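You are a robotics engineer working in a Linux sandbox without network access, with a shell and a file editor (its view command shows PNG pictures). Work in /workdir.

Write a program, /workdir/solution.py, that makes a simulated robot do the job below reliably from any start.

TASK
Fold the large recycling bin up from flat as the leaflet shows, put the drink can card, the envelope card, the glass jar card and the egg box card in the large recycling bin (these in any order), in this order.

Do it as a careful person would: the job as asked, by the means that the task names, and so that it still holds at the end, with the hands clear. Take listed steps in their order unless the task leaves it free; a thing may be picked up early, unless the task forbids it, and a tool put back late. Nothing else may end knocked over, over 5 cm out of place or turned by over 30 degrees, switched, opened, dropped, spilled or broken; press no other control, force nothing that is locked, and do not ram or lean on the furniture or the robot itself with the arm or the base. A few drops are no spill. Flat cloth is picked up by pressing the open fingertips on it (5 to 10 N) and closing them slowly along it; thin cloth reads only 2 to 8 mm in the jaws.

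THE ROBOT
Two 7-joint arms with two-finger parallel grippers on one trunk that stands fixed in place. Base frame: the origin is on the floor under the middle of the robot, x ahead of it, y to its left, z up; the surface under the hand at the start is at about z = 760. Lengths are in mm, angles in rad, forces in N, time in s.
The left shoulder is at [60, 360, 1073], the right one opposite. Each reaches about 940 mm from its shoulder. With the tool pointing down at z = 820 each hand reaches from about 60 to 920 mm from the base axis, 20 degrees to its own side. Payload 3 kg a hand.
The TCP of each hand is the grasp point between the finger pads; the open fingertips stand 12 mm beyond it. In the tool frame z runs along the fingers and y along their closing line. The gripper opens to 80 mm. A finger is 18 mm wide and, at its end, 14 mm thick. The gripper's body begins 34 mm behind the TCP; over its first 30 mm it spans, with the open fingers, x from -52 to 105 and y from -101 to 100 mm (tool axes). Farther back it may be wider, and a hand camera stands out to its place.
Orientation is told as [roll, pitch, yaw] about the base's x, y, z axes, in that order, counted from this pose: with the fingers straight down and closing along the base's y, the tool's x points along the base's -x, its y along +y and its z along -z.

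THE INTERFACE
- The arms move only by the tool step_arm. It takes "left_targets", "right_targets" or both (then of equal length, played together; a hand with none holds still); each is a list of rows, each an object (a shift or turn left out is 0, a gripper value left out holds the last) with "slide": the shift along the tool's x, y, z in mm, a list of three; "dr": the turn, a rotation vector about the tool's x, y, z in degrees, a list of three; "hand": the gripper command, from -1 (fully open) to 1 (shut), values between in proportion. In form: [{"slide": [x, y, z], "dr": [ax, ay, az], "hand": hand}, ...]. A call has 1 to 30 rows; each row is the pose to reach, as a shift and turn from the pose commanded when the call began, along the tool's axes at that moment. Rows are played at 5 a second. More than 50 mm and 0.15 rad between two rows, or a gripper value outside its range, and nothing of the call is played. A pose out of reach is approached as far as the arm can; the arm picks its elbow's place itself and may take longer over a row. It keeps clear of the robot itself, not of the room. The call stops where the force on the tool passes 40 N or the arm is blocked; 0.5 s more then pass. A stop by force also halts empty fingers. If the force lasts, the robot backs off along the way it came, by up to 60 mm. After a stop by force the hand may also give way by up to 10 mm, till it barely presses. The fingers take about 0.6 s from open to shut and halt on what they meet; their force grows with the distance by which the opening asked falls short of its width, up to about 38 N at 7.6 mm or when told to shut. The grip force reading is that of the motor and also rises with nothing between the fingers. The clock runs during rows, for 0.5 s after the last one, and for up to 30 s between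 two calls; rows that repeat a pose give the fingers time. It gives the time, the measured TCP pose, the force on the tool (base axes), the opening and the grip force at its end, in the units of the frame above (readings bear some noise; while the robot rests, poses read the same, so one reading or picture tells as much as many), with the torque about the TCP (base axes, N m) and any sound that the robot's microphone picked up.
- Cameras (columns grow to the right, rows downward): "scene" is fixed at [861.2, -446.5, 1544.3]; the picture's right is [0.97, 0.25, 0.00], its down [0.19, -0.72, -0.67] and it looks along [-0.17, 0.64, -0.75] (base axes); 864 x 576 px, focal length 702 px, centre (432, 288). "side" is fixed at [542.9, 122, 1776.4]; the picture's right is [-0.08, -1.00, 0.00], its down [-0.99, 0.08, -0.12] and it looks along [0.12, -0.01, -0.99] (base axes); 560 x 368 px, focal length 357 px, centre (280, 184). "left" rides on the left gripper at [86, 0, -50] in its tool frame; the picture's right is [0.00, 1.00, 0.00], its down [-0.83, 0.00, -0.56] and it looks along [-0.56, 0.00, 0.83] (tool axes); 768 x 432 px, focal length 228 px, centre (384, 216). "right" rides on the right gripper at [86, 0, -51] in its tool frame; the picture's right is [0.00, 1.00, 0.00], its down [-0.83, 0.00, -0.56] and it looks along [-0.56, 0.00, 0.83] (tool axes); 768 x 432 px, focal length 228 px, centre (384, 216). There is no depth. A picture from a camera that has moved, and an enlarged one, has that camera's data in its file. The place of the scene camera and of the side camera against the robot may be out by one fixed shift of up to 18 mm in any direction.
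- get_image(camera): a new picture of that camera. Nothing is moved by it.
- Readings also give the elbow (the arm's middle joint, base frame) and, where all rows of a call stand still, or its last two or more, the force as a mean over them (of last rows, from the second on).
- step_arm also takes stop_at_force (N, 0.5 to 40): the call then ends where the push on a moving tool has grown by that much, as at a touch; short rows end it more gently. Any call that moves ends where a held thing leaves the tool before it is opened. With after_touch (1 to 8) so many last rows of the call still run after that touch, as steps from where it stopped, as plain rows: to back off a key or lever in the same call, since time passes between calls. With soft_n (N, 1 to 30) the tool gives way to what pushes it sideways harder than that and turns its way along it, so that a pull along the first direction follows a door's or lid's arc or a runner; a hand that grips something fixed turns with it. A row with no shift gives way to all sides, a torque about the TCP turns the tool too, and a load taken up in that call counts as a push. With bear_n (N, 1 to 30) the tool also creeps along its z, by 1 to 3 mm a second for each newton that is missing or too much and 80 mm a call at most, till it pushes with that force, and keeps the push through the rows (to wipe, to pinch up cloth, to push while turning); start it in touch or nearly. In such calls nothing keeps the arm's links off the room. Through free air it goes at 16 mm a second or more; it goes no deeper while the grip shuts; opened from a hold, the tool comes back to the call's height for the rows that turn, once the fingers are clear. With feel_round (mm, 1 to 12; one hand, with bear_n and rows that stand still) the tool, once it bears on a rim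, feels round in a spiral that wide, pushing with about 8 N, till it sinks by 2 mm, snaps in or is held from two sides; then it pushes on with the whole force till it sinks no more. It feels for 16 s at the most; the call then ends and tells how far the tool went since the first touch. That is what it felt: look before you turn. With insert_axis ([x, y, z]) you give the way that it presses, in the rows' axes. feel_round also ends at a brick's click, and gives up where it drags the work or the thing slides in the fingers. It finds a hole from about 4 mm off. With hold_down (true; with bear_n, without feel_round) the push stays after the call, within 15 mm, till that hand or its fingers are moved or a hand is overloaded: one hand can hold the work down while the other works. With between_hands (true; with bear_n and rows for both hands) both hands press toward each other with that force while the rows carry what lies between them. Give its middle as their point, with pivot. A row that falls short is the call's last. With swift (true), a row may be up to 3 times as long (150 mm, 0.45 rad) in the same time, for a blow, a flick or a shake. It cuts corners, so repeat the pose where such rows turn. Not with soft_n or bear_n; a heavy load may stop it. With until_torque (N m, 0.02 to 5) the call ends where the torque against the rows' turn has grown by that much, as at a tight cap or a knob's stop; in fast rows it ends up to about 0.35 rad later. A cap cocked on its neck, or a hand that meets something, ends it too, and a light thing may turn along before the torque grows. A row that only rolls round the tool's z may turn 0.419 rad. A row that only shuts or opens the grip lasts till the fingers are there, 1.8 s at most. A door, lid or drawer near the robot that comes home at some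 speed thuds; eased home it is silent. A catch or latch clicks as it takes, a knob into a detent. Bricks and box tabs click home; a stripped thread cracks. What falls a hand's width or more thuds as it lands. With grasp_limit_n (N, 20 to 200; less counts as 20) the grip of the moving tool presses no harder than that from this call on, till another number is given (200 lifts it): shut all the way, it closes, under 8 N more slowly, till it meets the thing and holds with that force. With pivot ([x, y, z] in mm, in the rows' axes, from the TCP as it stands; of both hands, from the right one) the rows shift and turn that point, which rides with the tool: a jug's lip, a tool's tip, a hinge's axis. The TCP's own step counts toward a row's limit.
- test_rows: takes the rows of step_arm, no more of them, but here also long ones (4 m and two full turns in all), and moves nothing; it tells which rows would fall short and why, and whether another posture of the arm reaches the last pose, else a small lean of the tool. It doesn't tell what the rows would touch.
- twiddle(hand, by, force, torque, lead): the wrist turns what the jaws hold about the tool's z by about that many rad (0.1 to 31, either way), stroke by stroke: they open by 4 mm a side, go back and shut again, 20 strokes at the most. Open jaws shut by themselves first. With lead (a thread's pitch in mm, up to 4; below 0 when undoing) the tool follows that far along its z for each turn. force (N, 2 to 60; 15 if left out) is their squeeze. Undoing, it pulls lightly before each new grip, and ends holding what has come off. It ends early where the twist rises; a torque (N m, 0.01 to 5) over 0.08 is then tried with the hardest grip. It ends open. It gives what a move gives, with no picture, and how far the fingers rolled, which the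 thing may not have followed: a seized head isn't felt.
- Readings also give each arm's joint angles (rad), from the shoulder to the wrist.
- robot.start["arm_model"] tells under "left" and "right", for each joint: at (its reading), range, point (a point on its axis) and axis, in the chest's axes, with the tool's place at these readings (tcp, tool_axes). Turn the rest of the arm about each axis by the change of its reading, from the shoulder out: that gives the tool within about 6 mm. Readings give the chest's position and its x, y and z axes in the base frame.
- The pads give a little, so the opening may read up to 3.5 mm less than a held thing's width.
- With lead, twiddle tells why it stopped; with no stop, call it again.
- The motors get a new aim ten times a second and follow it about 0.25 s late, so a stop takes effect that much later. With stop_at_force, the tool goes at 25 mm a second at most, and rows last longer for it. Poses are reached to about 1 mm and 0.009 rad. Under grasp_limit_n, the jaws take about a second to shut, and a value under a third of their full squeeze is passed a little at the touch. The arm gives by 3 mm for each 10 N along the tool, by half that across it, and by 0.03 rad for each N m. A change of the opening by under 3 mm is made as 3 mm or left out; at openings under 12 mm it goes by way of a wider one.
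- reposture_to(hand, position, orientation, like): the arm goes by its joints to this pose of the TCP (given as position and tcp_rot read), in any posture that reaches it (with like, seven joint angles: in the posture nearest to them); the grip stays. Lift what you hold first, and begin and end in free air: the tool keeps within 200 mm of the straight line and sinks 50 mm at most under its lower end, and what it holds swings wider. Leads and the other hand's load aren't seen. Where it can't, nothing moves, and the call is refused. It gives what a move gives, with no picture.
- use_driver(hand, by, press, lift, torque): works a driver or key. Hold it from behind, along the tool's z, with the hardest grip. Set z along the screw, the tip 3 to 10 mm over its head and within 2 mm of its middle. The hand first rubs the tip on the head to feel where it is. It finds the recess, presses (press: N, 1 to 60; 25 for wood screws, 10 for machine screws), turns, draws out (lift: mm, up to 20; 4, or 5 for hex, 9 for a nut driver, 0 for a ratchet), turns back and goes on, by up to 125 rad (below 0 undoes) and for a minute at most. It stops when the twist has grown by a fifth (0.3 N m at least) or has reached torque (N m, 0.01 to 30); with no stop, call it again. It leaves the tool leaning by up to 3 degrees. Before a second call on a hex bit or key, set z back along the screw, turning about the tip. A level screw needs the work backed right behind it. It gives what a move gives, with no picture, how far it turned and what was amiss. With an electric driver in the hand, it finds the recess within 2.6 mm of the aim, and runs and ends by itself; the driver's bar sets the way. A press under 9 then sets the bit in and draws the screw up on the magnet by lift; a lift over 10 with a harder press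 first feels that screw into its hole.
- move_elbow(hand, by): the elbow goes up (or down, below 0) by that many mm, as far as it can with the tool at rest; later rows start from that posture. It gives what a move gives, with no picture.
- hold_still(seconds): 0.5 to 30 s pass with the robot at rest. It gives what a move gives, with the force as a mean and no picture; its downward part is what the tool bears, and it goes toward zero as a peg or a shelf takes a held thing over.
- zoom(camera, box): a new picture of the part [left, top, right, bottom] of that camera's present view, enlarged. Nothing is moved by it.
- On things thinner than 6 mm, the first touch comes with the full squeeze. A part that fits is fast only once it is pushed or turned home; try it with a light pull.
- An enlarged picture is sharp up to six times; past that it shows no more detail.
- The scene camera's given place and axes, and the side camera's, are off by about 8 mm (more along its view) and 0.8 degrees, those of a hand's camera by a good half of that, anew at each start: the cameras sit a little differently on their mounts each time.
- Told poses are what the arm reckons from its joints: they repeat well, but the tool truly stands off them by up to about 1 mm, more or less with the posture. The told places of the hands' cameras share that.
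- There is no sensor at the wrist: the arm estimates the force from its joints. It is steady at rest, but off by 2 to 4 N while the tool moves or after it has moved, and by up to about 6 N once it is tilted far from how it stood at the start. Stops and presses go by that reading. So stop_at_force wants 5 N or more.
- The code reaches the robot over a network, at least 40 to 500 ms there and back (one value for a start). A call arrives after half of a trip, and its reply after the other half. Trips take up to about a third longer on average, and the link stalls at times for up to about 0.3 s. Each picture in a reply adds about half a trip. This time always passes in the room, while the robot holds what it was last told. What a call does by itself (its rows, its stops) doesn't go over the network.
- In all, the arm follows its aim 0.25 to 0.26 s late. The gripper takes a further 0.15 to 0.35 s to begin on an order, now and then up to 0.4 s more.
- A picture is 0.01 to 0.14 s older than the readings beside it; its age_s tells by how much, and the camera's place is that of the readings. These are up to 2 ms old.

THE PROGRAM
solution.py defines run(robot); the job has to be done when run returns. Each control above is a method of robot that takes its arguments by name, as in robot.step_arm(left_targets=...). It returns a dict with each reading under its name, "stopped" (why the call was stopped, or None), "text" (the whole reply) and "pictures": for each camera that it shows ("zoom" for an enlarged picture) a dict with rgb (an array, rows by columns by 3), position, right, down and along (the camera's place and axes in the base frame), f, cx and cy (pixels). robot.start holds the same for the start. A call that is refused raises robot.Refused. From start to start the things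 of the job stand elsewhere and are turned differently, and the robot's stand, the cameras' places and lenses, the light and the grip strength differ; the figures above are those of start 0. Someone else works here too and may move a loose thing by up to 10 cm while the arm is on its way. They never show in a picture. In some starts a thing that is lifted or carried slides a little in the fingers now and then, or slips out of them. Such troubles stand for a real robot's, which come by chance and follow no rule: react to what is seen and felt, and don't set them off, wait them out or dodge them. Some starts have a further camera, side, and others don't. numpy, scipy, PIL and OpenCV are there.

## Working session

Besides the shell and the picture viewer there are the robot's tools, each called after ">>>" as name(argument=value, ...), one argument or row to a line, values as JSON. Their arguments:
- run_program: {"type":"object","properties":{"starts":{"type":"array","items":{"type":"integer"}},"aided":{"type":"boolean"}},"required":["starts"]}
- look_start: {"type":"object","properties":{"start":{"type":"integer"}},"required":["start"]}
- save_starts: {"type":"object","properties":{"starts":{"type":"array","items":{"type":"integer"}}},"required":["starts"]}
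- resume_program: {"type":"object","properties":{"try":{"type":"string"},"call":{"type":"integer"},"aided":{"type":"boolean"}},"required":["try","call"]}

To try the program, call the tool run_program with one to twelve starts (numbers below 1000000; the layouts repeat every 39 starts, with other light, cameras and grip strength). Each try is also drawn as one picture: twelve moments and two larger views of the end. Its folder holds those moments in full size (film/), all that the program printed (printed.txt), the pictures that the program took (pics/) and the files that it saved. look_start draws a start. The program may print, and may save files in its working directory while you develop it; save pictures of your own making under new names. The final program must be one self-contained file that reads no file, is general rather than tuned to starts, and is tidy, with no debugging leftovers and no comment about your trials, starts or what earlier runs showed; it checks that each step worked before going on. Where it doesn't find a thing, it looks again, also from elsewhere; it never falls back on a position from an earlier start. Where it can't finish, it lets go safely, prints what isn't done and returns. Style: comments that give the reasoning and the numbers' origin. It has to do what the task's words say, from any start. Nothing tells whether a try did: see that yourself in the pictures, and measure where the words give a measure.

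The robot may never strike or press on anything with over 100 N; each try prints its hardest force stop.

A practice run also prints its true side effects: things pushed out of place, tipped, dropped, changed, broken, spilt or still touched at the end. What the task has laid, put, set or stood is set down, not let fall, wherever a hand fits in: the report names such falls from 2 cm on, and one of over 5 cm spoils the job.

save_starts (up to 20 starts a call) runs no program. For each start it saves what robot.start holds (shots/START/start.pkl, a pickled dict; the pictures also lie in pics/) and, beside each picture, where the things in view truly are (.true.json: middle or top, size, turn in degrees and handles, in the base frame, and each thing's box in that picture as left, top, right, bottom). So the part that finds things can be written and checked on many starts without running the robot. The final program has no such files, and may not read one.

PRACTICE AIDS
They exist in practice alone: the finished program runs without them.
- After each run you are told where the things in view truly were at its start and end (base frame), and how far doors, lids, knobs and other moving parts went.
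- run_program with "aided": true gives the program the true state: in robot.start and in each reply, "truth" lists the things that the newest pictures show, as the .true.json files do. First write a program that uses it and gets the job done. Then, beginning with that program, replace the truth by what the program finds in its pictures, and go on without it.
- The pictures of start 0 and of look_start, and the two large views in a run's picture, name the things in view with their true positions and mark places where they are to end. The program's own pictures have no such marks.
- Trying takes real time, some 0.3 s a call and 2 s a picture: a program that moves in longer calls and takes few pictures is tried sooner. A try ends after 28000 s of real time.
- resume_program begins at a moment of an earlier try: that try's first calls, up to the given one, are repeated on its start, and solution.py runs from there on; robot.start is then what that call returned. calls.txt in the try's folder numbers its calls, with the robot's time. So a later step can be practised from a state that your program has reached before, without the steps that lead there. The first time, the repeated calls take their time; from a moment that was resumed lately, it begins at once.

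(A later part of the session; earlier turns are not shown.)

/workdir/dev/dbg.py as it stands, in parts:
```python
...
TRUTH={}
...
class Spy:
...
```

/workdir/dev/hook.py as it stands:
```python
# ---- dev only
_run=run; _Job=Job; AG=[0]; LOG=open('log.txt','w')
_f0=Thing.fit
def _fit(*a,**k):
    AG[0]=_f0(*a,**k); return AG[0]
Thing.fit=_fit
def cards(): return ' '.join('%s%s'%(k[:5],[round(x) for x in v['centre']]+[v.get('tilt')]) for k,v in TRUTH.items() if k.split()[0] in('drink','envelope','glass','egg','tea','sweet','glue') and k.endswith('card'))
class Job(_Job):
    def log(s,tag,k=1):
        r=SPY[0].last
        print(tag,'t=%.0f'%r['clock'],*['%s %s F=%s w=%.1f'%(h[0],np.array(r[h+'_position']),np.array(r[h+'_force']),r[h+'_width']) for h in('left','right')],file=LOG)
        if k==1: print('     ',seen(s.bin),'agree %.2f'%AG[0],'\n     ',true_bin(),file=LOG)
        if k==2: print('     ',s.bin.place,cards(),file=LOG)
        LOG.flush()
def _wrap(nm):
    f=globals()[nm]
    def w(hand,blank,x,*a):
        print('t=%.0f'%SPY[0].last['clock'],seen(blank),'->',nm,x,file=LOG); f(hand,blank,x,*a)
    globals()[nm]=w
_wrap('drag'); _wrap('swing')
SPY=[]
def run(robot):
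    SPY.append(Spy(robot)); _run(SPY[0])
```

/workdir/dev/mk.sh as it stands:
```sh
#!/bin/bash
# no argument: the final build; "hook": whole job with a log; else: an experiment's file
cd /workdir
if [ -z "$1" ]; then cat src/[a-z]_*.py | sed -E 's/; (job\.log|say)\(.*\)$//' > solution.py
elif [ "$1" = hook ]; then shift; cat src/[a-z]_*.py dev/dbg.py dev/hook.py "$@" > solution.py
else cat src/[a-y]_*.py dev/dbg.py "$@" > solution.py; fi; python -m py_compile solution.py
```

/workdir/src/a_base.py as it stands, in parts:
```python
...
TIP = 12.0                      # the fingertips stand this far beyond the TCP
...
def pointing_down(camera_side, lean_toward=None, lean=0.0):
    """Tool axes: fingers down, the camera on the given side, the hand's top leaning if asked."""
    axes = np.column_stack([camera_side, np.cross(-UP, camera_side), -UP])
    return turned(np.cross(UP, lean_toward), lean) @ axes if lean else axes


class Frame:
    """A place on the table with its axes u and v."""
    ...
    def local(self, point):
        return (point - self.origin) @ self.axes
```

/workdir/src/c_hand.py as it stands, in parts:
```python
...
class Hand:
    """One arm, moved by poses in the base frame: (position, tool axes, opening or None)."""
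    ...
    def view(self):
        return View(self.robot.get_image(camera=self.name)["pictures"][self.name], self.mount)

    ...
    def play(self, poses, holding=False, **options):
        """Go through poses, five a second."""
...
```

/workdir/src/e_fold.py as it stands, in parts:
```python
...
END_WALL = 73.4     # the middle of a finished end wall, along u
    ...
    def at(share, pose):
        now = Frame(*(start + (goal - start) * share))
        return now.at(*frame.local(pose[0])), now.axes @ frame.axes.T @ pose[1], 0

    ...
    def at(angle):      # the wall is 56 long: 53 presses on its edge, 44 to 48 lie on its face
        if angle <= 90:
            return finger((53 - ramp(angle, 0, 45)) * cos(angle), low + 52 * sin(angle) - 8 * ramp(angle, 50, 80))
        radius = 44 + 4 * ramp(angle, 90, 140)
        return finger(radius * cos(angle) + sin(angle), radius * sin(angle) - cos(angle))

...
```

>>> run_program(
  starts=[36,18],
)

```text
start 36: the program ran to its end; ended at 179 s after 107 calls; force stops 5, the hardest at 40 N; side effects: none; picture: runs/053_start36/film.png
truly, at the start (base frame, mm): large recycling bin middle [594.0, 258.0, 761.0], turned -92.0 degrees; drink can card middle [570.0, -227.0, 786.0], turned 99.0 degrees; large recycling bin top [598.0, 258.0, 762.0], turned -92.0 degrees; envelope card middle [556.0, -136.0, 786.0], turned 99.0 degrees; glass jar card middle [511.0, -212.0, 786.0], turned 99.0 degrees; egg box card middle [497.0, -121.0, 786.0], turned 99.0 degrees; large recycling bin front wall middle [514.0, 261.0, 761.0], turned to -0.0 degrees (shut 90.0, open 0.0); large recycling bin right outer wall middle [590.0, 154.0, 761.0], turned to 0.0 degrees (shut 90.0, open 0.0); large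 recycling bin right front ear middle [513.0, 165.0, 761.0], turned to -0.0 degrees (shut 90.0, open 0.0); large recycling bin right wall top middle [589.0, 123.0, 761.0], turned to -0.0 degrees (shut 90.0, open 0.0); glue tube card middle [504.0, -167.0, 786.0], turned 99.0 degrees; large recycling bin back wall middle [673.0, 256.0, 761.0], turned to -0.0 degrees (shut 90.0, open 0.0); tea bag card middle [563.0, -181.0, 786.0], turned 99.0 degrees; large recycling bin right back ear middle [668.0, 160.0, 761.0], turned to -0.0 degrees (shut 90.0, open 0.0); large recycling bin right inner wall middle [588.0, 93.0, 761.0], turned to -0.0 degrees (shut 90.0, open 0.0); large recycling bin left front ear middle [519.0, 357.0, 761.0], turned to -0.0 degrees (shut 90.0, open 0.0)
truly, at the end (base frame, mm): large recycling bin middle [550.0, 229.0, 761.0], turned -88.0 degrees; drink can card middle [570.0, -227.0, 786.0], turned 99.0 degrees; large recycling bin top [554.0, 229.0, 762.0], turned -88.0 degrees; envelope card middle [556.0, -136.0, 786.0], turned 99.0 degrees; glass jar card middle [511.0, -212.0, 786.0], turned 99.0 degrees; egg box card middle [497.0, -121.0, 786.0], turned 99.0 degrees; large recycling bin front wall middle [471.0, 227.0, 761.0], turned to 0.2 degrees (shut 90.0, open 0.0); large recycling bin back wall middle [630.0, 231.0, 761.0], turned to 0.5 degrees (shut 90.0, open 0.0); large recycling bin left outer wall middle [547.0, 334.0, 761.0], turned to 0.1 degrees (shut 90.0, open 0.0); large recycling bin right outer wall middle [553.0, 125.0, 761.0], turned to 0.4 degrees (shut 90.0, open 0.0); large recycling bin left front ear middle [470.0, 323.0, 761.0], turned to 0.4 degrees (shut 90.0, open 0.0); large recycling bin right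 front ear middle [475.0, 131.0, 761.0], turned to 0.6 degrees (shut 90.0, open 0.0); large recycling bin left back ear middle [625.0, 327.0, 761.0], turned to 0.5 degrees (shut 90.0, open 0.0); large recycling bin right back ear middle [631.0, 136.0, 762.0], turned to 0.8 degrees (shut 90.0, open 0.0); large recycling bin left wall top middle [546.0, 364.0, 761.0], turned to 0.0 degrees (shut 90.0, open 0.0); large recycling bin right wall top middle [554.0, 94.0, 761.0], turned to 0.0 degrees (shut 90.0, open 0.0)
truly, parts that move: large recycling bin front wall turns from 90 (shut) to 0 (open) degrees: -0 at the start, -0 to 0.8 on the way, 0.2 at the end; large recycling bin right outer wall turns from 90 (shut) to 0 (open) degrees: 0 at the start, 0 to 0.4 on the way, 0.4 at the end; large recycling bin right front ear turns from 90 (shut) to 0 (open) degrees: -0 at the start, -0 to 0.7 on the way, 0.6 at the end; large recycling bin right wall top turns from 90 (shut) to 0 (open) degrees: -0 at the start, -0 to 0.1 on the way, 0 at the end; large recycling bin back wall turns from 90 (shut) to 0 (open) degrees: -0 at the start, -0 to 1.1 on the way, 0.5 at the end; large recycling bin right back ear turns from 90 (shut) to 0 (open) degrees: -0 at the start, -0 to 0.8 on the way, 0.8 at the end; large recycling bin right inner wall turns from 90 (shut) to 0 (open) degrees: -0 at the start, -0 to -0 on the way, -0 at the end; large recycling bin left front ear turns from 90 (shut) to 0 (open) degrees: -0 at the start, -0 to 0.7 on the way, 0.4 at the end
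430.0 750.0
48 5 0 hand [-142.9   -0.4   -0.4] [3.6, -1.2, 2.5] blank [-99.6  -1.2   4.9]
  [STOP t=55 stopped in row 6 (left hand): the force on the tool passed its limit at 40 N (th]
the left hand was stopped in row 6 (left hand): the force on the tool passed its limit at 40 N (the readings are from after the stop); the commanded pose is now the measured one
48 10 0 hand [-19.8  -1.2   1.2] [2.9, -2.3, 2.6] blank [-26.3  -1.7   1.6]
  [STOP t=77 stopped in row 7 (left hand): the force on the tool passed its limit at 40 N (th]
the left hand was stopped in row 7 (left hand): the force on the tool passed its limit at 40 N (the readings are from after the stop); the commanded pose is now the measured one
48 15 0 hand [-28.2   1.7  -0.2] [0.0, -0.6, 1.4] blank [-26.5  -0.3  -0.2]
36 6 0 hand [-143.2   -1.4   -0.5] [3.3, -2.1, 6.5] blank [-116.2   -3.1    3.6]
  [STOP t=110 stopped in row 4 (left hand): the force on the tool passed its limit at 40 N (th]
  [STOP t=122 stopped in row 7 (left hand): the force on the tool passed its limit at 40 N (th]
the left hand was stopped in row 7 (left hand): the force on the tool passed its limit at 40 N (the readings are from after the stop); the commanded pose is now the measured one
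36 12 0 hand [-24.3  -2.    0.6] [0.0, 0.2, 0.7] blank [-26.6  -2.6   0.6]
48 8 1 hand [-142.    -0.4   -1.2] [6.2, 0.3, 10.4] blank [-107.6   -1.5    3.9]
  [STOP t=175 stopped in row 6 (left hand): the force on the tool passed its limit at 40 N (th]
the left hand was stopped in row 6 (left hand): the force on the tool passed its limit at 40 N (the readings are from after the stop); the commanded pose is now the measured one
48 8 -1 hand [-19.7  -1.1   0.3] [-0.1, -0.9, 0.9] blank [-19.7  -1.    0.3]

start 18: the program ran to its end; ended at 207 s after 106 calls; force stops 4, the hardest at 40 N; side effects: none; picture: runs/053_start18/film.png
truly, at the start (base frame, mm): large recycling bin middle [730.0, 256.0, 761.0], turned -86.0 degrees; drink can card middle [698.0, -217.0, 786.0], turned -36.0 degrees; large recycling bin top [734.0, 256.0, 762.0], turned -86.0 degrees; envelope card middle [772.0, -270.0, 786.0], turned -36.0 degrees; glass jar card middle [749.0, -185.0, 786.0], turned -36.0 degrees; egg box card middle [824.0, -238.0, 786.0], turned -36.0 degrees; tea bag card middle [735.0, -243.0, 786.0], turned -36.0 degrees; large recycling bin front wall middle [651.0, 251.0, 761.0], turned to -0.0 degrees (shut 90.0, open 0.0); glue tube card middle [786.0, -211.0, 786.0], turned -36.0 degrees; large recycling bin right front ear middle [659.0, 156.0, 761.0], turned to -0.0 degrees (shut 90.0, open 0.0); card holder middle [770.0, -234.0, 769.0], turned -36.0 degrees; sweet wrapper card middle [810.0, -297.0, 786.0], turned -36.0 degrees; large recycling bin left front ear middle [646.0, 346.0, 761.0], turned to -0.0 degrees (shut 90.0, open 0.0); large recycling bin right outer wall middle [737.0, 152.0, 761.0], turned to 0.0 degrees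 (shut 90.0, open 0.0); large recycling bin right wall top middle [739.0, 121.0, 761.0], turned to -0.0 degrees (shut 90.0, open 0.0); large recycling bin right inner wall middle [741.0, 91.0, 761.0], turned to -0.0 degrees (shut 90.0, open 0.0)
truly, at the end (base frame, mm): large recycling bin middle [669.0, 224.0, 761.0], turned -86.0 degrees; drink can card middle [698.0, -217.0, 786.0], turned -36.0 degrees; large recycling bin top [673.0, 224.0, 762.0], turned -86.0 degrees; envelope card middle [772.0, -270.0, 786.0], turned -36.0 degrees; glass jar card middle [749.0, -185.0, 786.0], turned -36.0 degrees; egg box card middle [824.0, -238.0, 786.0], turned -36.0 degrees; large recycling bin back wall middle [749.0, 229.0, 761.0], turned to 0.5 degrees (shut 90.0, open 0.0); large recycling bin front wall middle [590.0, 219.0, 761.0], turned to 0.3 degrees (shut 90.0, open 0.0); large recycling bin right outer wall middle [676.0, 119.0, 761.0], turned to 0.4 degrees (shut 90.0, open 0.0); large recycling bin left outer wall middle [662.0, 328.0, 761.0], turned to 0.2 degrees (shut 90.0, open 0.0); large recycling bin right back ear middle [753.0, 133.0, 762.0], turned to 0.8 degrees (shut 90.0, open 0.0); large recycling bin left back ear middle [741.0, 324.0, 761.0], turned to 0.6 degrees (shut 90.0, open 0.0); large recycling bin right wall top middle [678.0, 89.0, 761.0], turned to -0.1 degrees (shut 90.0, open 0.0); large recycling bin right front ear middle [598.0, 123.0, 761.0], turned to 0.7 degrees (shut 90.0, open 0.0); large recycling bin left wall top middle [661.0, 359.0, 761.0], turned to 0.0 degrees (shut 90.0, open 0.0); large recycling bin left front ear middle [585.0, 314.0, 761.0], turned to 0.5 degrees (shut 90.0, open 0.0)
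truly, parts that move: large recycling bin front wall turns from 90 (shut) to 0 (open) degrees: -0 at the start, -0 to 0.4 on the way, 0.3 at the end; large recycling bin right front ear turns from 90 (shut) to 0 (open) degrees: -0 at the start, -0 to 1 on the way, 0.7 at the end; large recycling bin left front ear turns from 90 (shut) to 0 (open) degrees: -0 at the start, -0 to 0.7 on the way, 0.5 at the end; large recycling bin right outer wall turns from 90 (shut) to 0 (open) degrees: 0 at the start, 0 to 0.4 on the way, 0.4 at the end; large recycling bin right wall top turns from 90 (shut) to 0 (open) degrees: -0 at the start, -0.1 to -0 on the way, -0.1 at the end; large recycling bin right inner wall turns from 90 (shut) to 0 (open) degrees: -0 at the start, -0.1 to -0 on the way, -0.1 at the end; large recycling bin left outer wall turns from 90 (shut) to 0 (open) degrees: 0 at the start, 0 to 0.2 on the way, 0.2 at the end; large recycling bin left wall top turns from 90 (shut) to 0 (open) degrees: -0 at the start, -0.1 to -0 on the way, 0 at the end
581.0 901.0
48 5 0 hand [-143.     0.4   -0.1] [4.4, -1.2, 3.0] blank [-86.2  -1.4   0.5]
48 10 0 hand [-141.7   -0.3   -0.9] [3.4, -2.7, 11.4] blank [-130.9   -2.    -1.2]
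  [STOP t=92 stopped in row 7 (left hand): the force on the tool passed its limit at 40 N (th]
the left hand was stopped in row 7 (left hand): the force on the tool passed its limit at 40 N (the readings are from after the stop); the commanded pose is now the measured one
48 15 0 hand [-92.3  -0.5   1.7] [1.5, 0.8, 2.7] blank [-89.5  -4.6   6.7]
36 6 0 hand [-142.8   -0.5   -0.4] [3.8, 0.9, 4.2] blank [-115.8   -1.5   -2.2]
  [STOP t=148 stopped in row 8 (left hand): the force on the tool passed its limit at 40 N (th]
the left hand was stopped in row 8 (left hand): the force on the tool passed its limit at 40 N (the readings are from after the stop); the commanded pose is now the measured one
36 12 0 hand [-102.9    0.4    0.1] [0.5, 0.8, 0.6] blank [-94.2  -0.2  -3.1]
  [STOP t=176 stopped in row 7 (left hand): the force on the tool passed its limit at 40 N (th]
the left hand was stopped in row 7 (left hand): the force on the tool passed its limit at 40 N (the readings are from after the stop); the commanded pose is now the measured one
48 8 1 hand [-116.8   -0.6    0.3] [0.0, -0.6, 2.8] blank [-99.3  -2.4   1.5]
  [STOP t=203 stopped in row 7 (left hand): the force on the tool passed its limit at 40 N (th]
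the left hand was stopped in row 7 (left hand): the force on the tool passed its limit at 40 N (the readings are from after the stop); the commanded pose is now the measured one
48 8 -1 hand [-64.4  -0.9   0. ] [-0.1, -0.1, 2.8] blank [-58.5  -1.4  -0.1]
```

```bash
cd /workdir; cat > dev/e34.py <<'E'
def run(robot):
    robot=Spy(robot); rd=dict(robot.start); L=Hand(robot,'left',rd); R=Hand(robot,'right',rd)
    frame=Frame(520.7,372.9,88.9); axes=pointing_down(frame.v)
    def astride(inner, outer, up): return frame.at((inner + outer) / 2, 0, up + TIP), axes, outer - inner
    def squeezing(opening, up): return astride(END_WALL - opening / 2, END_WALL + opening / 2, up)
    def tell(tag):
        L.view(); h={k:v['now'] for k,v in TRUTH.items() if 'now' in v}
        print(tag,frame.local(L.position),'F',np.array(rd['left_force'])@frame.axes,'w %.1f'%L.width,'FR',rd['right_force'],[h.get('right '+k) for k in('outer wall','wall top','inner wall','back ear','front ear')],TRUTH.get('large recycling bin',{}).get('centre'))
    tell('start')
    L.play([squeezing(12, up) for up in (17, 14, 12, 10)] + [squeezing(0, 10)] * 3); tell('sq')
    L.play([squeezing(12, 10)] * 3); tell('eased')
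    for tag,rows in (('sq0',[squeezing(0,10)]*3),('e12',[squeezing(12,10)]*3),('up14',[squeezing(12,14)]*2),('sq0 14',[squeezing(0,14)]*3),('down10',[squeezing(0,10)]*2),('down8',[squeezing(0,8)]*2),('e12 8',[squeezing(12,8)]*3),('e16 8',[squeezing(16,8)]*3)):
        try: L.play(rows)
        except Halted as e: print(e)
        tell(tag)
E
dev/mk.sh dev/e34.py
```

```text
(no output)
```

>>> resume_program(
  try="049_start11",
  call=95,
  aided=true,
)

```text
start 11: the program ran to its end; ended at 210 s after 21 calls; force stops 1, the hardest at 40 N; side effects: big bin back is still touched; big bin right roll is still touched; picture: runs/054_start11/film.png
truly, at the start (base frame, mm): large recycling bin middle [520.0, 258.0, 761.0], turned 78.0 degrees; drink can card middle [619.0, -52.0, 786.0], turned 88.0 degrees; large recycling bin top [516.0, 259.0, 762.0], turned 78.0 degrees; envelope card middle [622.0, 40.0, 786.0], turned 88.0 degrees; glass jar card middle [564.0, -27.0, 786.0], turned 88.0 degrees; egg box card middle [567.0, 65.0, 786.0], turned 88.0 degrees; large recycling bin right front ear middle [616.0, 335.0, 761.0], turned to -0.0 degrees (shut 90.0, open 0.0); large recycling bin right wall top middle [548.0, 390.0, 761.0], turned to -0.0 degrees (shut 90.0, open 0.0); large recycling bin right outer wall middle [542.0, 360.0, 761.0], turned to 0.0 degrees (shut 90.0, open 0.0); large recycling bin right inner wall middle [555.0, 420.0, 761.0], turned to -0.0 degrees (shut 90.0, open 0.0); large recycling bin right back ear middle [464.0, 368.0, 761.0], turned to -0.0 degrees (shut 90.0, open 0.0); large recycling bin front wall middle [598.0, 241.0, 761.0], turned to -0.0 degrees (shut 90.0, open 0.0); tea bag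 card middle [621.0, -6.0, 786.0], turned 88.0 degrees; glue tube card middle [566.0, 19.0, 786.0], turned 88.0 degrees; banana peel card middle [745.0, 325.0, 762.0], turned -59.0 degrees; large recycling bin back wall middle [442.0, 275.0, 761.0], turned to -0.0 degrees (shut 90.0, open 0.0)
truly, at the end (base frame, mm): large recycling bin middle [521.0, 372.0, 761.0], turned 89.0 degrees; drink can card middle [619.0, -52.0, 786.0], turned 88.0 degrees; large recycling bin top [517.0, 372.0, 762.0], turned 89.0 degrees; envelope card middle [622.0, 40.0, 786.0], turned 88.0 degrees; glass jar card middle [564.0, -27.0, 786.0], turned 88.0 degrees; egg box card middle [567.0, 65.0, 786.0], turned 88.0 degrees; large recycling bin right outer wall middle [522.0, 448.0, 790.0], turned to 89.5 degrees (shut 90.0, open 0.0); large recycling bin right inner wall middle [522.0, 443.0, 790.0], turned to 83.1 degrees (shut 90.0, open 0.0); large recycling bin right front ear middle [552.0, 445.0, 788.0], turned to 89.4 degrees (shut 90.0, open 0.0); large recycling bin right back ear middle [493.0, 447.0, 788.0], turned to 89.4 degrees (shut 90.0, open 0.0); large recycling bin right wall top middle [522.0, 446.0, 818.0], turned to 96.2 degrees (shut 90.0, open 0.0); large recycling bin left back ear middle [463.0, 279.0, 788.0], turned to -12.6 degrees (shut 90.0, open 0.0); large recycling bin back wall middle [470.0, 373.0, 790.0], turned to 89.8 degrees (shut 90.0, open 0.0); large recycling bin left outer wall middle [519.0, 268.0, 762.0], turned to 0.3 degrees (shut 90.0, open 0.0); large recycling bin front wall middle [573.0, 371.0, 790.0], turned to 88.2 degrees (shut 90.0, open 0.0); large recycling bin left wall top middle [518.0, 237.0, 762.0], turned to -0.7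 degrees (shut 90.0, open 0.0)
truly, parts that move: large recycling bin right front ear turns from 90 (shut) to 0 (open) degrees: -0 at the start, -28.4 to 172.1 on the way, 89.4 at the end; large recycling bin right wall top turns from 90 (shut) to 0 (open) degrees: -0 at the start, -0 to 103.7 on the way, 96.2 at the end; large recycling bin right outer wall turns from 90 (shut) to 0 (open) degrees: 0 at the start, 0 to 90.4 on the way, 89.5 at the end; large recycling bin right inner wall turns from 90 (shut) to 0 (open) degrees: -0 at the start, -0 to 102.3 on the way, 83.1 at the end; large recycling bin right back ear turns from 90 (shut) to 0 (open) degrees: -0 at the start, -28.6 to 172.1 on the way, 89.4 at the end; large recycling bin front wall turns from 90 (shut) to 0 (open) degrees: -0 at the start, -0 to 153.9 on the way, 88.2 at the end; large recycling bin back wall turns from 90 (shut) to 0 (open) degrees: -0 at the start, -0 to 154 on the way, 89.8 at the end; large recycling bin left front ear turns from 90 (shut) to 0 (open) degrees: -0 at the start, -28.4 to 1.4 on the way, -12.5 at the end
start [71.3 -0.1 32.9] F [-0.5  1.5  2.8] w 10.6 FR [2.0, -1.4, 0.0] [89.4, 77.1, 97.0, 89.4, 89.4] [521.0, 372.0, 761.0]
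sq [74.1 -0.4 26. ] F [-1.9  2.3 13.4] w 5.9 FR [2.5, 1.7, 0.3] [89.7, 78.1, 102.3, 89.5, 89.5] [520.0, 373.0, 761.0]
  [heard click t=198]
eased [73.3 -0.7 24.5] F [-1.4  5.1 19.5] w 12.2 FR [3.2, 1.8, 0.2] [89.5, 96.8, 82.5, 89.4, 89.4] [521.0, 373.0, 761.0]
sq0 [73.7 -0.9 24.5] F [-2.1  5.  24.3] w 6.3 FR [3.2, 2.1, 0.8] [89.6, 96.2, 84.2, 89.4, 89.4] [521.0, 373.0, 761.0]
e12 [73.6 -1.1 24.4] F [-1.8  5.  29.7] w 12.2 FR [3.1, 1.7, 0.7] [89.5, 96.2, 84.2, 89.4, 89.4] [521.0, 373.0, 761.0]
up14 [73.4 -0.6 24.6] F [-0.5  0.8 24.3] w 12.2 FR [2.7, 1.5, 0.7] [89.6, 96.3, 84.2, 89.4, 89.4] [521.0, 373.0, 761.0]
sq0 14 [73.4 -0.6 24.6] F [-0.2 -0.9 22.2] w 6.3 FR [2.6, 1.4, 0.7] [89.6, 96.3, 84.1, 89.4, 89.4] [521.0, 373.0, 761.0]
down10 [73.4 -0.5 24.6] F [-0.5 -3.  26.5] w 6.3 FR [2.7, 1.6, 1.2] [89.6, 96.3, 84.2, 89.4, 89.4] [521.0, 372.0, 761.0]
  [STOP t=207 stopped in row 2 (left hand): the force on the tool passed its limit at 40 N (th]
the left hand was stopped in row 2 (left hand): the force on the tool passed its limit at 40 N (the readings are from after the stop); the commanded pose is now the measured one
down8 [73.2 -0.7 24.7] F [-1.1  1.7  5.4] w 6.3 FR [2.4, 0.1, 1.2] [89.6, 96.3, 84.2, 89.4, 89.4] [521.0, 372.0, 761.0]
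e12 8 [73.5 -1.2 24.5] F [-1.7  2.  15. ] w 12.2 FR [3.3, 0.8, 1.4] [89.5, 96.2, 83.1, 89.4, 89.4] [521.0, 372.0, 761.0]
e16 8 [73.5 -1.2 24.4] F [-2.2  0.5 26.5] w 16.2 FR [3.7, 1.5, 1.3] [89.5, 96.2, 83.1, 89.4, 89.4] [521.0, 372.0, 761.0]
```

```bash
cd /workdir; wc -l src/*.py; cat dev/mk.sh; cat src/a_base.py src/b_vision.py
```

```text
   99 src/a_base.py
  278 src/b_vision.py
  147 src/c_hand.py
  185 src/d_place.py
  283 src/e_fold.py
  114 src/f_cards.py
   29 src/z_main.py
 1135 total
#!/bin/bash
# no argument: the final build; "hook": whole job with a log; else: an experiment's file
cd /workdir
if [ -z "$1" ]; then cat src/[a-z]_*.py | sed -E 's/; (job\.log|say)\(.*\)$//' > solution.py
elif [ "$1" = hook ]; then shift; cat src/[a-z]_*.py dev/dbg.py dev/hook.py "$@" > solution.py
else cat src/[a-y]_*.py dev/dbg.py "$@" > solution.py; fi; python -m py_compile solution.py
"""Fold the large recycling bin up from its flat blank, then put the four named cards in it.

Lengths are in mm, angles in degrees, forces in N. The bin's frame has u along the floor (the
end at +u is the one being folded), v across it (+v faces the robot) and z up from the table.
"""
import functools
import math

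import cv2
import numpy as np
from scipy.optimize import least_squares
from scipy.spatial.transform import Rotation

TABLE = 760.0
UP = np.array([0.0, 0.0, 1.0])
AHEAD = np.array([1.0, 0.0, 0.0])
LEFT = np.array([0.0, 1.0, 0.0])

# The gripper, from the robot's description.
TIP = 12.0                      # the fingertips stand this far beyond the TCP
FINGER = 14.0                   # a finger's thickness at its end
OPEN = 80.0

# The blank, measured in rectified pictures: distances of its creases and edges from the middle.
SHEET = 2.0
WALL_HINGE, WALL_EDGE = 51.0, 107.4                             # long walls, along v
EAR_HINGE = 73.4                                                # their ears, along u
END_HINGE, TOP_HINGE, INNER_HINGE, END_EDGE = 75.8, 132.7, 137.5, 192.8   # end flaps, along u


class Trouble(Exception):
    """A step has failed for good."""


class Halted(Trouble):
    """A move has ended early: by a force, at the arm's reach, or as its load slipped out."""


def attempts(count, failure):
    """Loop so many times; a loop that isn't left by then has failed."""
    yield from range(count)
    raise Trouble(failure)


# ---------------------------------------------------------------------------------- geometry

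def cos(angle):
    return math.cos(math.radians(angle))


def sin(angle):
    return math.sin(math.radians(angle))


def ramp(x, start, end):
    """0 up to start, 1 from end on, linear in between."""
    return min(1.0, max(0.0, (x - start) / (end - start)))


def steps(start, end, most):
    """Even steps of at most `most` that leave start and arrive at end."""
    return np.linspace(start, end, max(1, math.ceil(abs(end - start) / most)) + 1)[1:]


def wrap(angle, period=360.0):
    return (angle + period / 2) % period - period / 2


def turned(axis, angle):
    """The matrix of a turn about an axis."""
    axis = np.asarray(axis, float)
    return Rotation.from_rotvec(axis / np.linalg.norm(axis) * math.radians(angle)).as_matrix()


def pointing_down(camera_side, lean_toward=None, lean=0.0):
    """Tool axes: fingers down, the camera on the given side, the hand's top leaning if asked."""
    axes = np.column_stack([camera_side, np.cross(-UP, camera_side), -UP])
    return turned(np.cross(UP, lean_toward), lean) @ axes if lean else axes


class Frame:
    """A place on the table with its axes u and v."""

    def __init__(self, x, y, yaw):
        self.origin = np.array([x, y, TABLE])
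        self.axes = turned(UP, yaw)
        self.u, self.v = self.axes[:, 0], self.axes[:, 1]

    def at(self, u, v, z=0.0):
        return self.origin + self.axes @ np.array([u, v, z], float)

    def grid(self, us, vs, zs):
        """All points with these coordinates; one of the three is a single number."""
        return self.origin + np.squeeze(np.stack(np.meshgrid(us, vs, zs, indexing="ij"), -1)) @ self.axes.T

    def local(self, point):
        return (point - self.origin) @ self.axes


# ------------------------------------------------------------------------------------ vision
# Colours are told by ratios, which shade and exposure leave alone. Red/green and blue/green are
# about 0.55 and 0.68 on the bin, 0.66 and 1.38 on the table, 1.25 and 0.68 on the wooden holder;
# the cameras' colour casts move them by up to 0.1.

def is_green(rgb):
    red, green, blue = np.moveaxis(rgb, -1, 0)
    return (red < 0.8 * green) & (blue < 0.92 * green) & (green > 12)


def is_blue(rgb):
    red, green, blue = np.moveaxis(rgb, -1, 0)
    return (red < 0.88 * green) & (blue > 1.15 * green) & (blue > 40)


def is_wood(rgb):
    red, green, blue = np.moveaxis(rgb, -1, 0)
    return (red > 0.98 * green) & (red < 1.6 * green) & (blue < 0.9 * red) & (red > 20)


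class View:
    """A picture with its camera. `mount` is that camera's own error: a shift, then a turn."""

    def __init__(self, picture, mount):
        self.rgb = cv2.GaussianBlur(np.asarray(picture["rgb"], np.float32), (0, 0), 0.6)
        self.position = np.array(picture["position"], float)
        self.axes = np.array([picture["right"], picture["down"], picture["along"]], float)
        self.focal = picture["f"]
        self.centre = np.array([picture["cx"], picture["cy"]]) - 0.5
        self.mount = mount

    def project(self, points):
        local = (points - self.position) @ self.axes.T - self.mount[:3]
        local = local @ Rotation.from_rotvec(self.mount[3:], degrees=True).as_matrix()
        return self.centre + self.focal * local[..., :2] / np.maximum(local[..., 2:], 10.0)

    def cast(self, points):
        """Where the camera's rays through these points meet the table."""
        rays = points - self.position
        return self.position + rays * (TABLE - self.position[2]) / rays[..., 2:]

    def sample(self, pixels, image=None):
        """The picture (or an image of its size) at a 2-d array of pixels; zero outside it."""
        pixels = pixels.astype(np.float32)
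        image = self.rgb if image is None else image
        return cv2.remap(image, pixels[..., 0], pixels[..., 1], cv2.INTER_LINEAR)


def table_grid(xs, ys, height=0.0):
    """Points over the table, with x down the rows and y along them."""
    return np.stack(np.broadcast_arrays(xs[:, None], ys[None, :], TABLE + height), -1)


class Thing:
    """A thing of convex plates and one colour, followed by its outline in the pictures.

    `state` holds its place (x, y, yaw) and the angles of its hinges, if it has any.
    """
    name = thickness = colour = None

    def __init__(self):
        self.state = {"x": 0.0, "y": 0.0, "yaw": 0.0}

    @property
    def place(self):
        return np.array([self.state[key] for key in ("x", "y", "yaw")])

    @property
    def frame(self):
        return Frame(*self.place)

    def loose_hinges(self):
        """The hinges that give a little at every touch, and so are measured every time."""
        return []

    def plates(self):
        """For each plate, its corners on the lower and on the upper face, as (2, corners, 3)."""
        raise NotImplementedError

    def slab(self, outline):
        return np.array([[(u, v, z) for u, v in outline] for z in (0.0, self.thickness)])

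    def silhouette(self, view):
        mask = np.zeros(view.rgb.shape[:2], np.float32)
        for plate in self.plates().values():
            corners = np.round(view.project(plate.reshape(-1, 3)) * 16).astype(np.int32)
            cv2.fillConvexPoly(mask, cv2.convexHull(corners), 1.0, shift=4)
        return mask

    def outline(self, view):
        """Points, 3 mm apart, of the plates' edges that lie on the silhouette in this view.

        Gives their weights over all plates' corners (so that they move with the state), their
        outward normals in the picture and their plates' names.
        """
        plates = self.plates()
        total = sum(plate.size // 3 for plate in plates.values())
        weights, normals, names, first = [], [], [], 0
        for name, plate in plates.items():
            count, pixels = plate.shape[1], view.project(plate)
            for i in range(count):
                j = (i + 1) % count
                along = (pixels[:, j] - pixels[:, i]).sum(0)
                normal = np.array([along[1], -along[0]]) / (np.linalg.norm(along) + 1e-9)
                if normal @ (pixels[:, [i, j]].mean((0, 1)) - pixels.mean((0, 1))) < 0:
                    normal = -normal
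                face = first + count * np.argmax(pixels[:, [i, j]].sum(1) @ normal)
                length = np.linalg.norm(plate[0, j] - plate[0, i])
                for share in np.arange(2.5, length - 2.0, 3.0) / length:
                    weights.append(np.zeros(total))
                    weights[-1][[face + i, face + j]] = 1 - share, share
                    normals.append(normal)
                    names.append(name)
            first += 2 * count
        weights, normals = np.array(weights), np.array(normals)
        pixels = view.project(weights @ self.corners())
        beyond = pixels[:, None] + normals[:, None] * np.array([2.0, 4.0])[:, None]
        keep = view.sample(beyond, self.silhouette(view)).max(1) < 0.5
        keep &= ((pixels > 4) & (pixels < np.array(view.rgb.shape[1::-1]) - 5)).all(1)
        return weights[keep], normals[keep], np.array(names)[keep]

    def corners(self):
        return np.vstack([plate.reshape(-1, 3) for plate in self.plates().values()])

    def edge_offsets(self, view, pixels, normals, reach):
        """How far along each normal the thing's colour ends (pixels); nan where it doesn't."""
        offsets = np.arange(-reach - 2.5, reach + 2.6, 0.5)
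        strips = view.sample(pixels[:, None] + normals[:, None] * offsets[:, None])
        own = self.colour(strips)
        tint = strips[own].sum(0) + 1
        tint /= np.linalg.norm(tint)
        change = strips[:, 6:-2] - strips[:, 2:-6]      # mere shading of its own colour counts for little
        contrast = np.linalg.norm(change - 0.75 * (change @ tint)[..., None] * tint, axis=-1)
        score = contrast * (own[:, :-8] & ~own[:, 8:]) / (1 + (offsets[4:-4] / reach) ** 2)
        best = np.clip(score.argmax(1), 1, score.shape[1] - 2)
        before, peak, after = (contrast[np.arange(len(best)), best + k] for k in (-1, 0, 1))
        vertex = np.clip((after - before) / np.maximum(2 * (2 * peak - before - after), 1e-3), -1, 1)
        return np.where(score.max(1) > 4, offsets[4:-4][best] + 0.5 * vertex, np.nan)

    def agreement(self, view, plate=""):
        """The share of the outline (of the plates named so) that the picture bears out."""
        weights, normals, names = self.outline(view)
        mine = np.char.startswith(names, plate) if len(names) else []
        if np.sum(mine) < 6:
            return 0.0
        pixels = view.project(weights[mine] @ self.corners())
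        return float(np.mean(np.abs(self.edge_offsets(view, pixels, normals[mine], 3)) < 1.6))

    def fit(self, views, hinges=(), mounts=(), reaches=(12, 6, 3, 2)):
        """Move the thing, the named hinges and the given mounts till the outlines agree."""
        keys = ["x", "y", "yaw", *hinges]
        start = np.concatenate([[self.state[key] for key in keys], *mounts])
        # Weak pulls keep what the pictures don't show in place; mounts are off by 4 mm and 0.5 deg.
        rest = np.concatenate([start[:len(keys)], np.zeros(6 * len(mounts))])
        spread = np.array([10.0] * len(keys) + ([4.0] * 3 + [0.5] * 3) * len(mounts))

        def take(values):
            self.state.update(zip(keys, map(float, values)))
            for i, mount in enumerate(mounts):
                mount[:] = values[len(keys) + 6 * i:][:6]

        def misfit(values):
            take(values)
            corners = self.corners()
            misses = [((view.project(weights @ corners) - found) * normals).sum(1)
                      for view, weights, normals, found in edges]
            # Far misses are other things' edges, so they count for little more than near ones.
            return np.concatenate([(values - rest) / spread] + [reach / 4 * np.arctan(4 * miss / reach) for miss in misses])

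        for reach in reaches:
            edges = []
            for view in views:
                weights, normals, _ = self.outline(view)
                if len(weights):
                    pixels = view.project(weights @ self.corners())
                    offsets = self.edge_offsets(view, pixels, normals, reach)
                    ok = ~np.isnan(offsets)
                    edges.append((view, weights[ok], normals[ok], (pixels + normals * offsets[:, None])[ok]))
            start = least_squares(misfit, start, x_scale=spread, max_nfev=12).x
            take(start)
        return min(self.agreement(view) for view in views)

    def search(self, view, xs, ys, yaws):
        """Put the thing where its colour best fills its shape and ends at the rim (score 0 to 1).

        The picture and the shape are both cast on the table along the camera's rays.
        """
        cell, half = xs[1] - xs[0], 70
        shown = self.colour(view.sample(view.project(table_grid(xs, ys)))).astype(np.float32)
        best, middle = -1.0, self.frame.origin
        for yaw in yaws:
            self.state["yaw"] = yaw
            inside = np.zeros((2 * half + 1,) * 2, np.uint8)
            for plate in self.plates().values():
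                cells = (view.cast(plate.reshape(-1, 3)) - middle)[:, 1::-1] / cell + half
                cv2.fillConvexPoly(inside, cv2.convexHull(np.round(cells).astype(np.int32)), 1)
            rim = cv2.dilate(inside, np.ones((9, 9), np.uint8)) - inside
            kernel = (inside / inside.sum() - rim / rim.sum()).astype(np.float32)
            score = cv2.filter2D(shown, -1, kernel, borderType=cv2.BORDER_CONSTANT)
            row, column = np.unravel_index(score.argmax(), score.shape)
            if score[row, column] > best:
                best = float(score[row, column])
                place = dict(x=float(xs[row]), y=float(ys[column]), yaw=float(yaw))
        self.state.update(place)
        return best

    def scan(self, view, hinge, angles):
        """Set a hinge to the angle at which the thing covers most of its colour and least else."""
        gain = 2 * self.colour(view.rgb).astype(np.float32) - 1

        def score(angle):
            self.state[hinge] = angle
            return float((self.silhouette(view) * gain).sum())

        self.state[hinge] = float(max(angles, key=score))


def sign_name(*signs):
    return "".join("+" if sign > 0 else "-" for sign in signs)


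class Bin(Thing):
    """The blank. Hinges are named by their signs along u and v: 'wall+', 'ear+-', 'inner-'."""
    name, thickness, colour = "bin", SHEET, staticmethod(is_green)
    FLOOR = [(END_HINGE, WALL_HINGE), (-END_HINGE, WALL_HINGE), (-END_HINGE, -WALL_HINGE), (END_HINGE, -WALL_HINGE)]
    WALL = [(EAR_HINGE, WALL_HINGE), (EAR_HINGE, WALL_EDGE), (-EAR_HINGE, WALL_EDGE), (-EAR_HINGE, WALL_HINGE)]
    EAR = [(EAR_HINGE, 52.5), (117.0, 52.5), (120.0, 56.0), (120.0, 89.7), (95.5, 104.5), (EAR_HINGE, 105.5)]
    END = {"outer": (END_HINGE, 51.5, TOP_HINGE, 51.5),     # from u, half width, to u, half width
           "top": (TOP_HINGE, 48.4, INNER_HINGE, 48.4),
           "inner": (INNER_HINGE, 48.4, END_EDGE, 45.3)}

    def __init__(self):
        super().__init__()
        for s in "+-":
            self.state.update({part + s: 0.0 for part in ("wall", "ear+", "ear-", *self.END)})

    def swap_ends(self):
        """Describe the same bin with its frame turned half round."""
        self.state = {key.translate(str.maketrans("+-", "-+")): value for key, value in self.state.items()}
        self.state["yaw"] += 180

    def loose_hinges(self):
        return [name for name, angle in self.state.items()
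                if name.startswith("wall") and angle > 45 or name.startswith("outer") and 5 < angle < 60]

    def plates(self):
        def fold(points, name, axis, through):
            through = np.array([*through, SHEET / 2])
            return (points - through) @ turned(axis, self.state[name]).T + through

        plates = {"floor": self.slab(self.FLOOR)}
        for s in (1, -1):
            wall = "wall" + sign_name(s)
            plates[wall] = fold(self.slab(self.WALL) * (1, s, 1), wall, (s, 0, 0), (0, s * WALL_HINGE))
            for e in (1, -1):
                ear = "ear" + sign_name(e, s)
                points = fold(self.slab(self.EAR) * (e, s, 1), ear, (0, -e, 0), (e * EAR_HINGE, 0))
                plates[ear] = fold(points, wall, (s, 0, 0), (0, s * WALL_HINGE))
            chain = []
            for part, (u0, half0, u1, half1) in self.END.items():
                chain.insert(0, (part + sign_name(s), (0, -s, 0), (s * u0, 0)))
                points = self.slab([(u0, half0), (u1, half1), (u1, -half1), (u0, -half0)]) * (s, 1, 1)
                for hinge in chain:
                    points = fold(points, *hinge)
                plates[part + sign_name(s)] = points
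        frame = self.frame
        return {name: frame.origin + points @ frame.axes.T for name, points in plates.items()}


class Holder(Thing):
    """The wooden block in which the cards stand."""
    name, thickness, colour = "card holder", 18.0, staticmethod(is_wood)

    def plates(self):
        frame = self.frame
        return {"block": frame.origin + self.slab([(95, 50), (-95, 50), (-95, -50), (95, -50)]) @ frame.axes.T}
```

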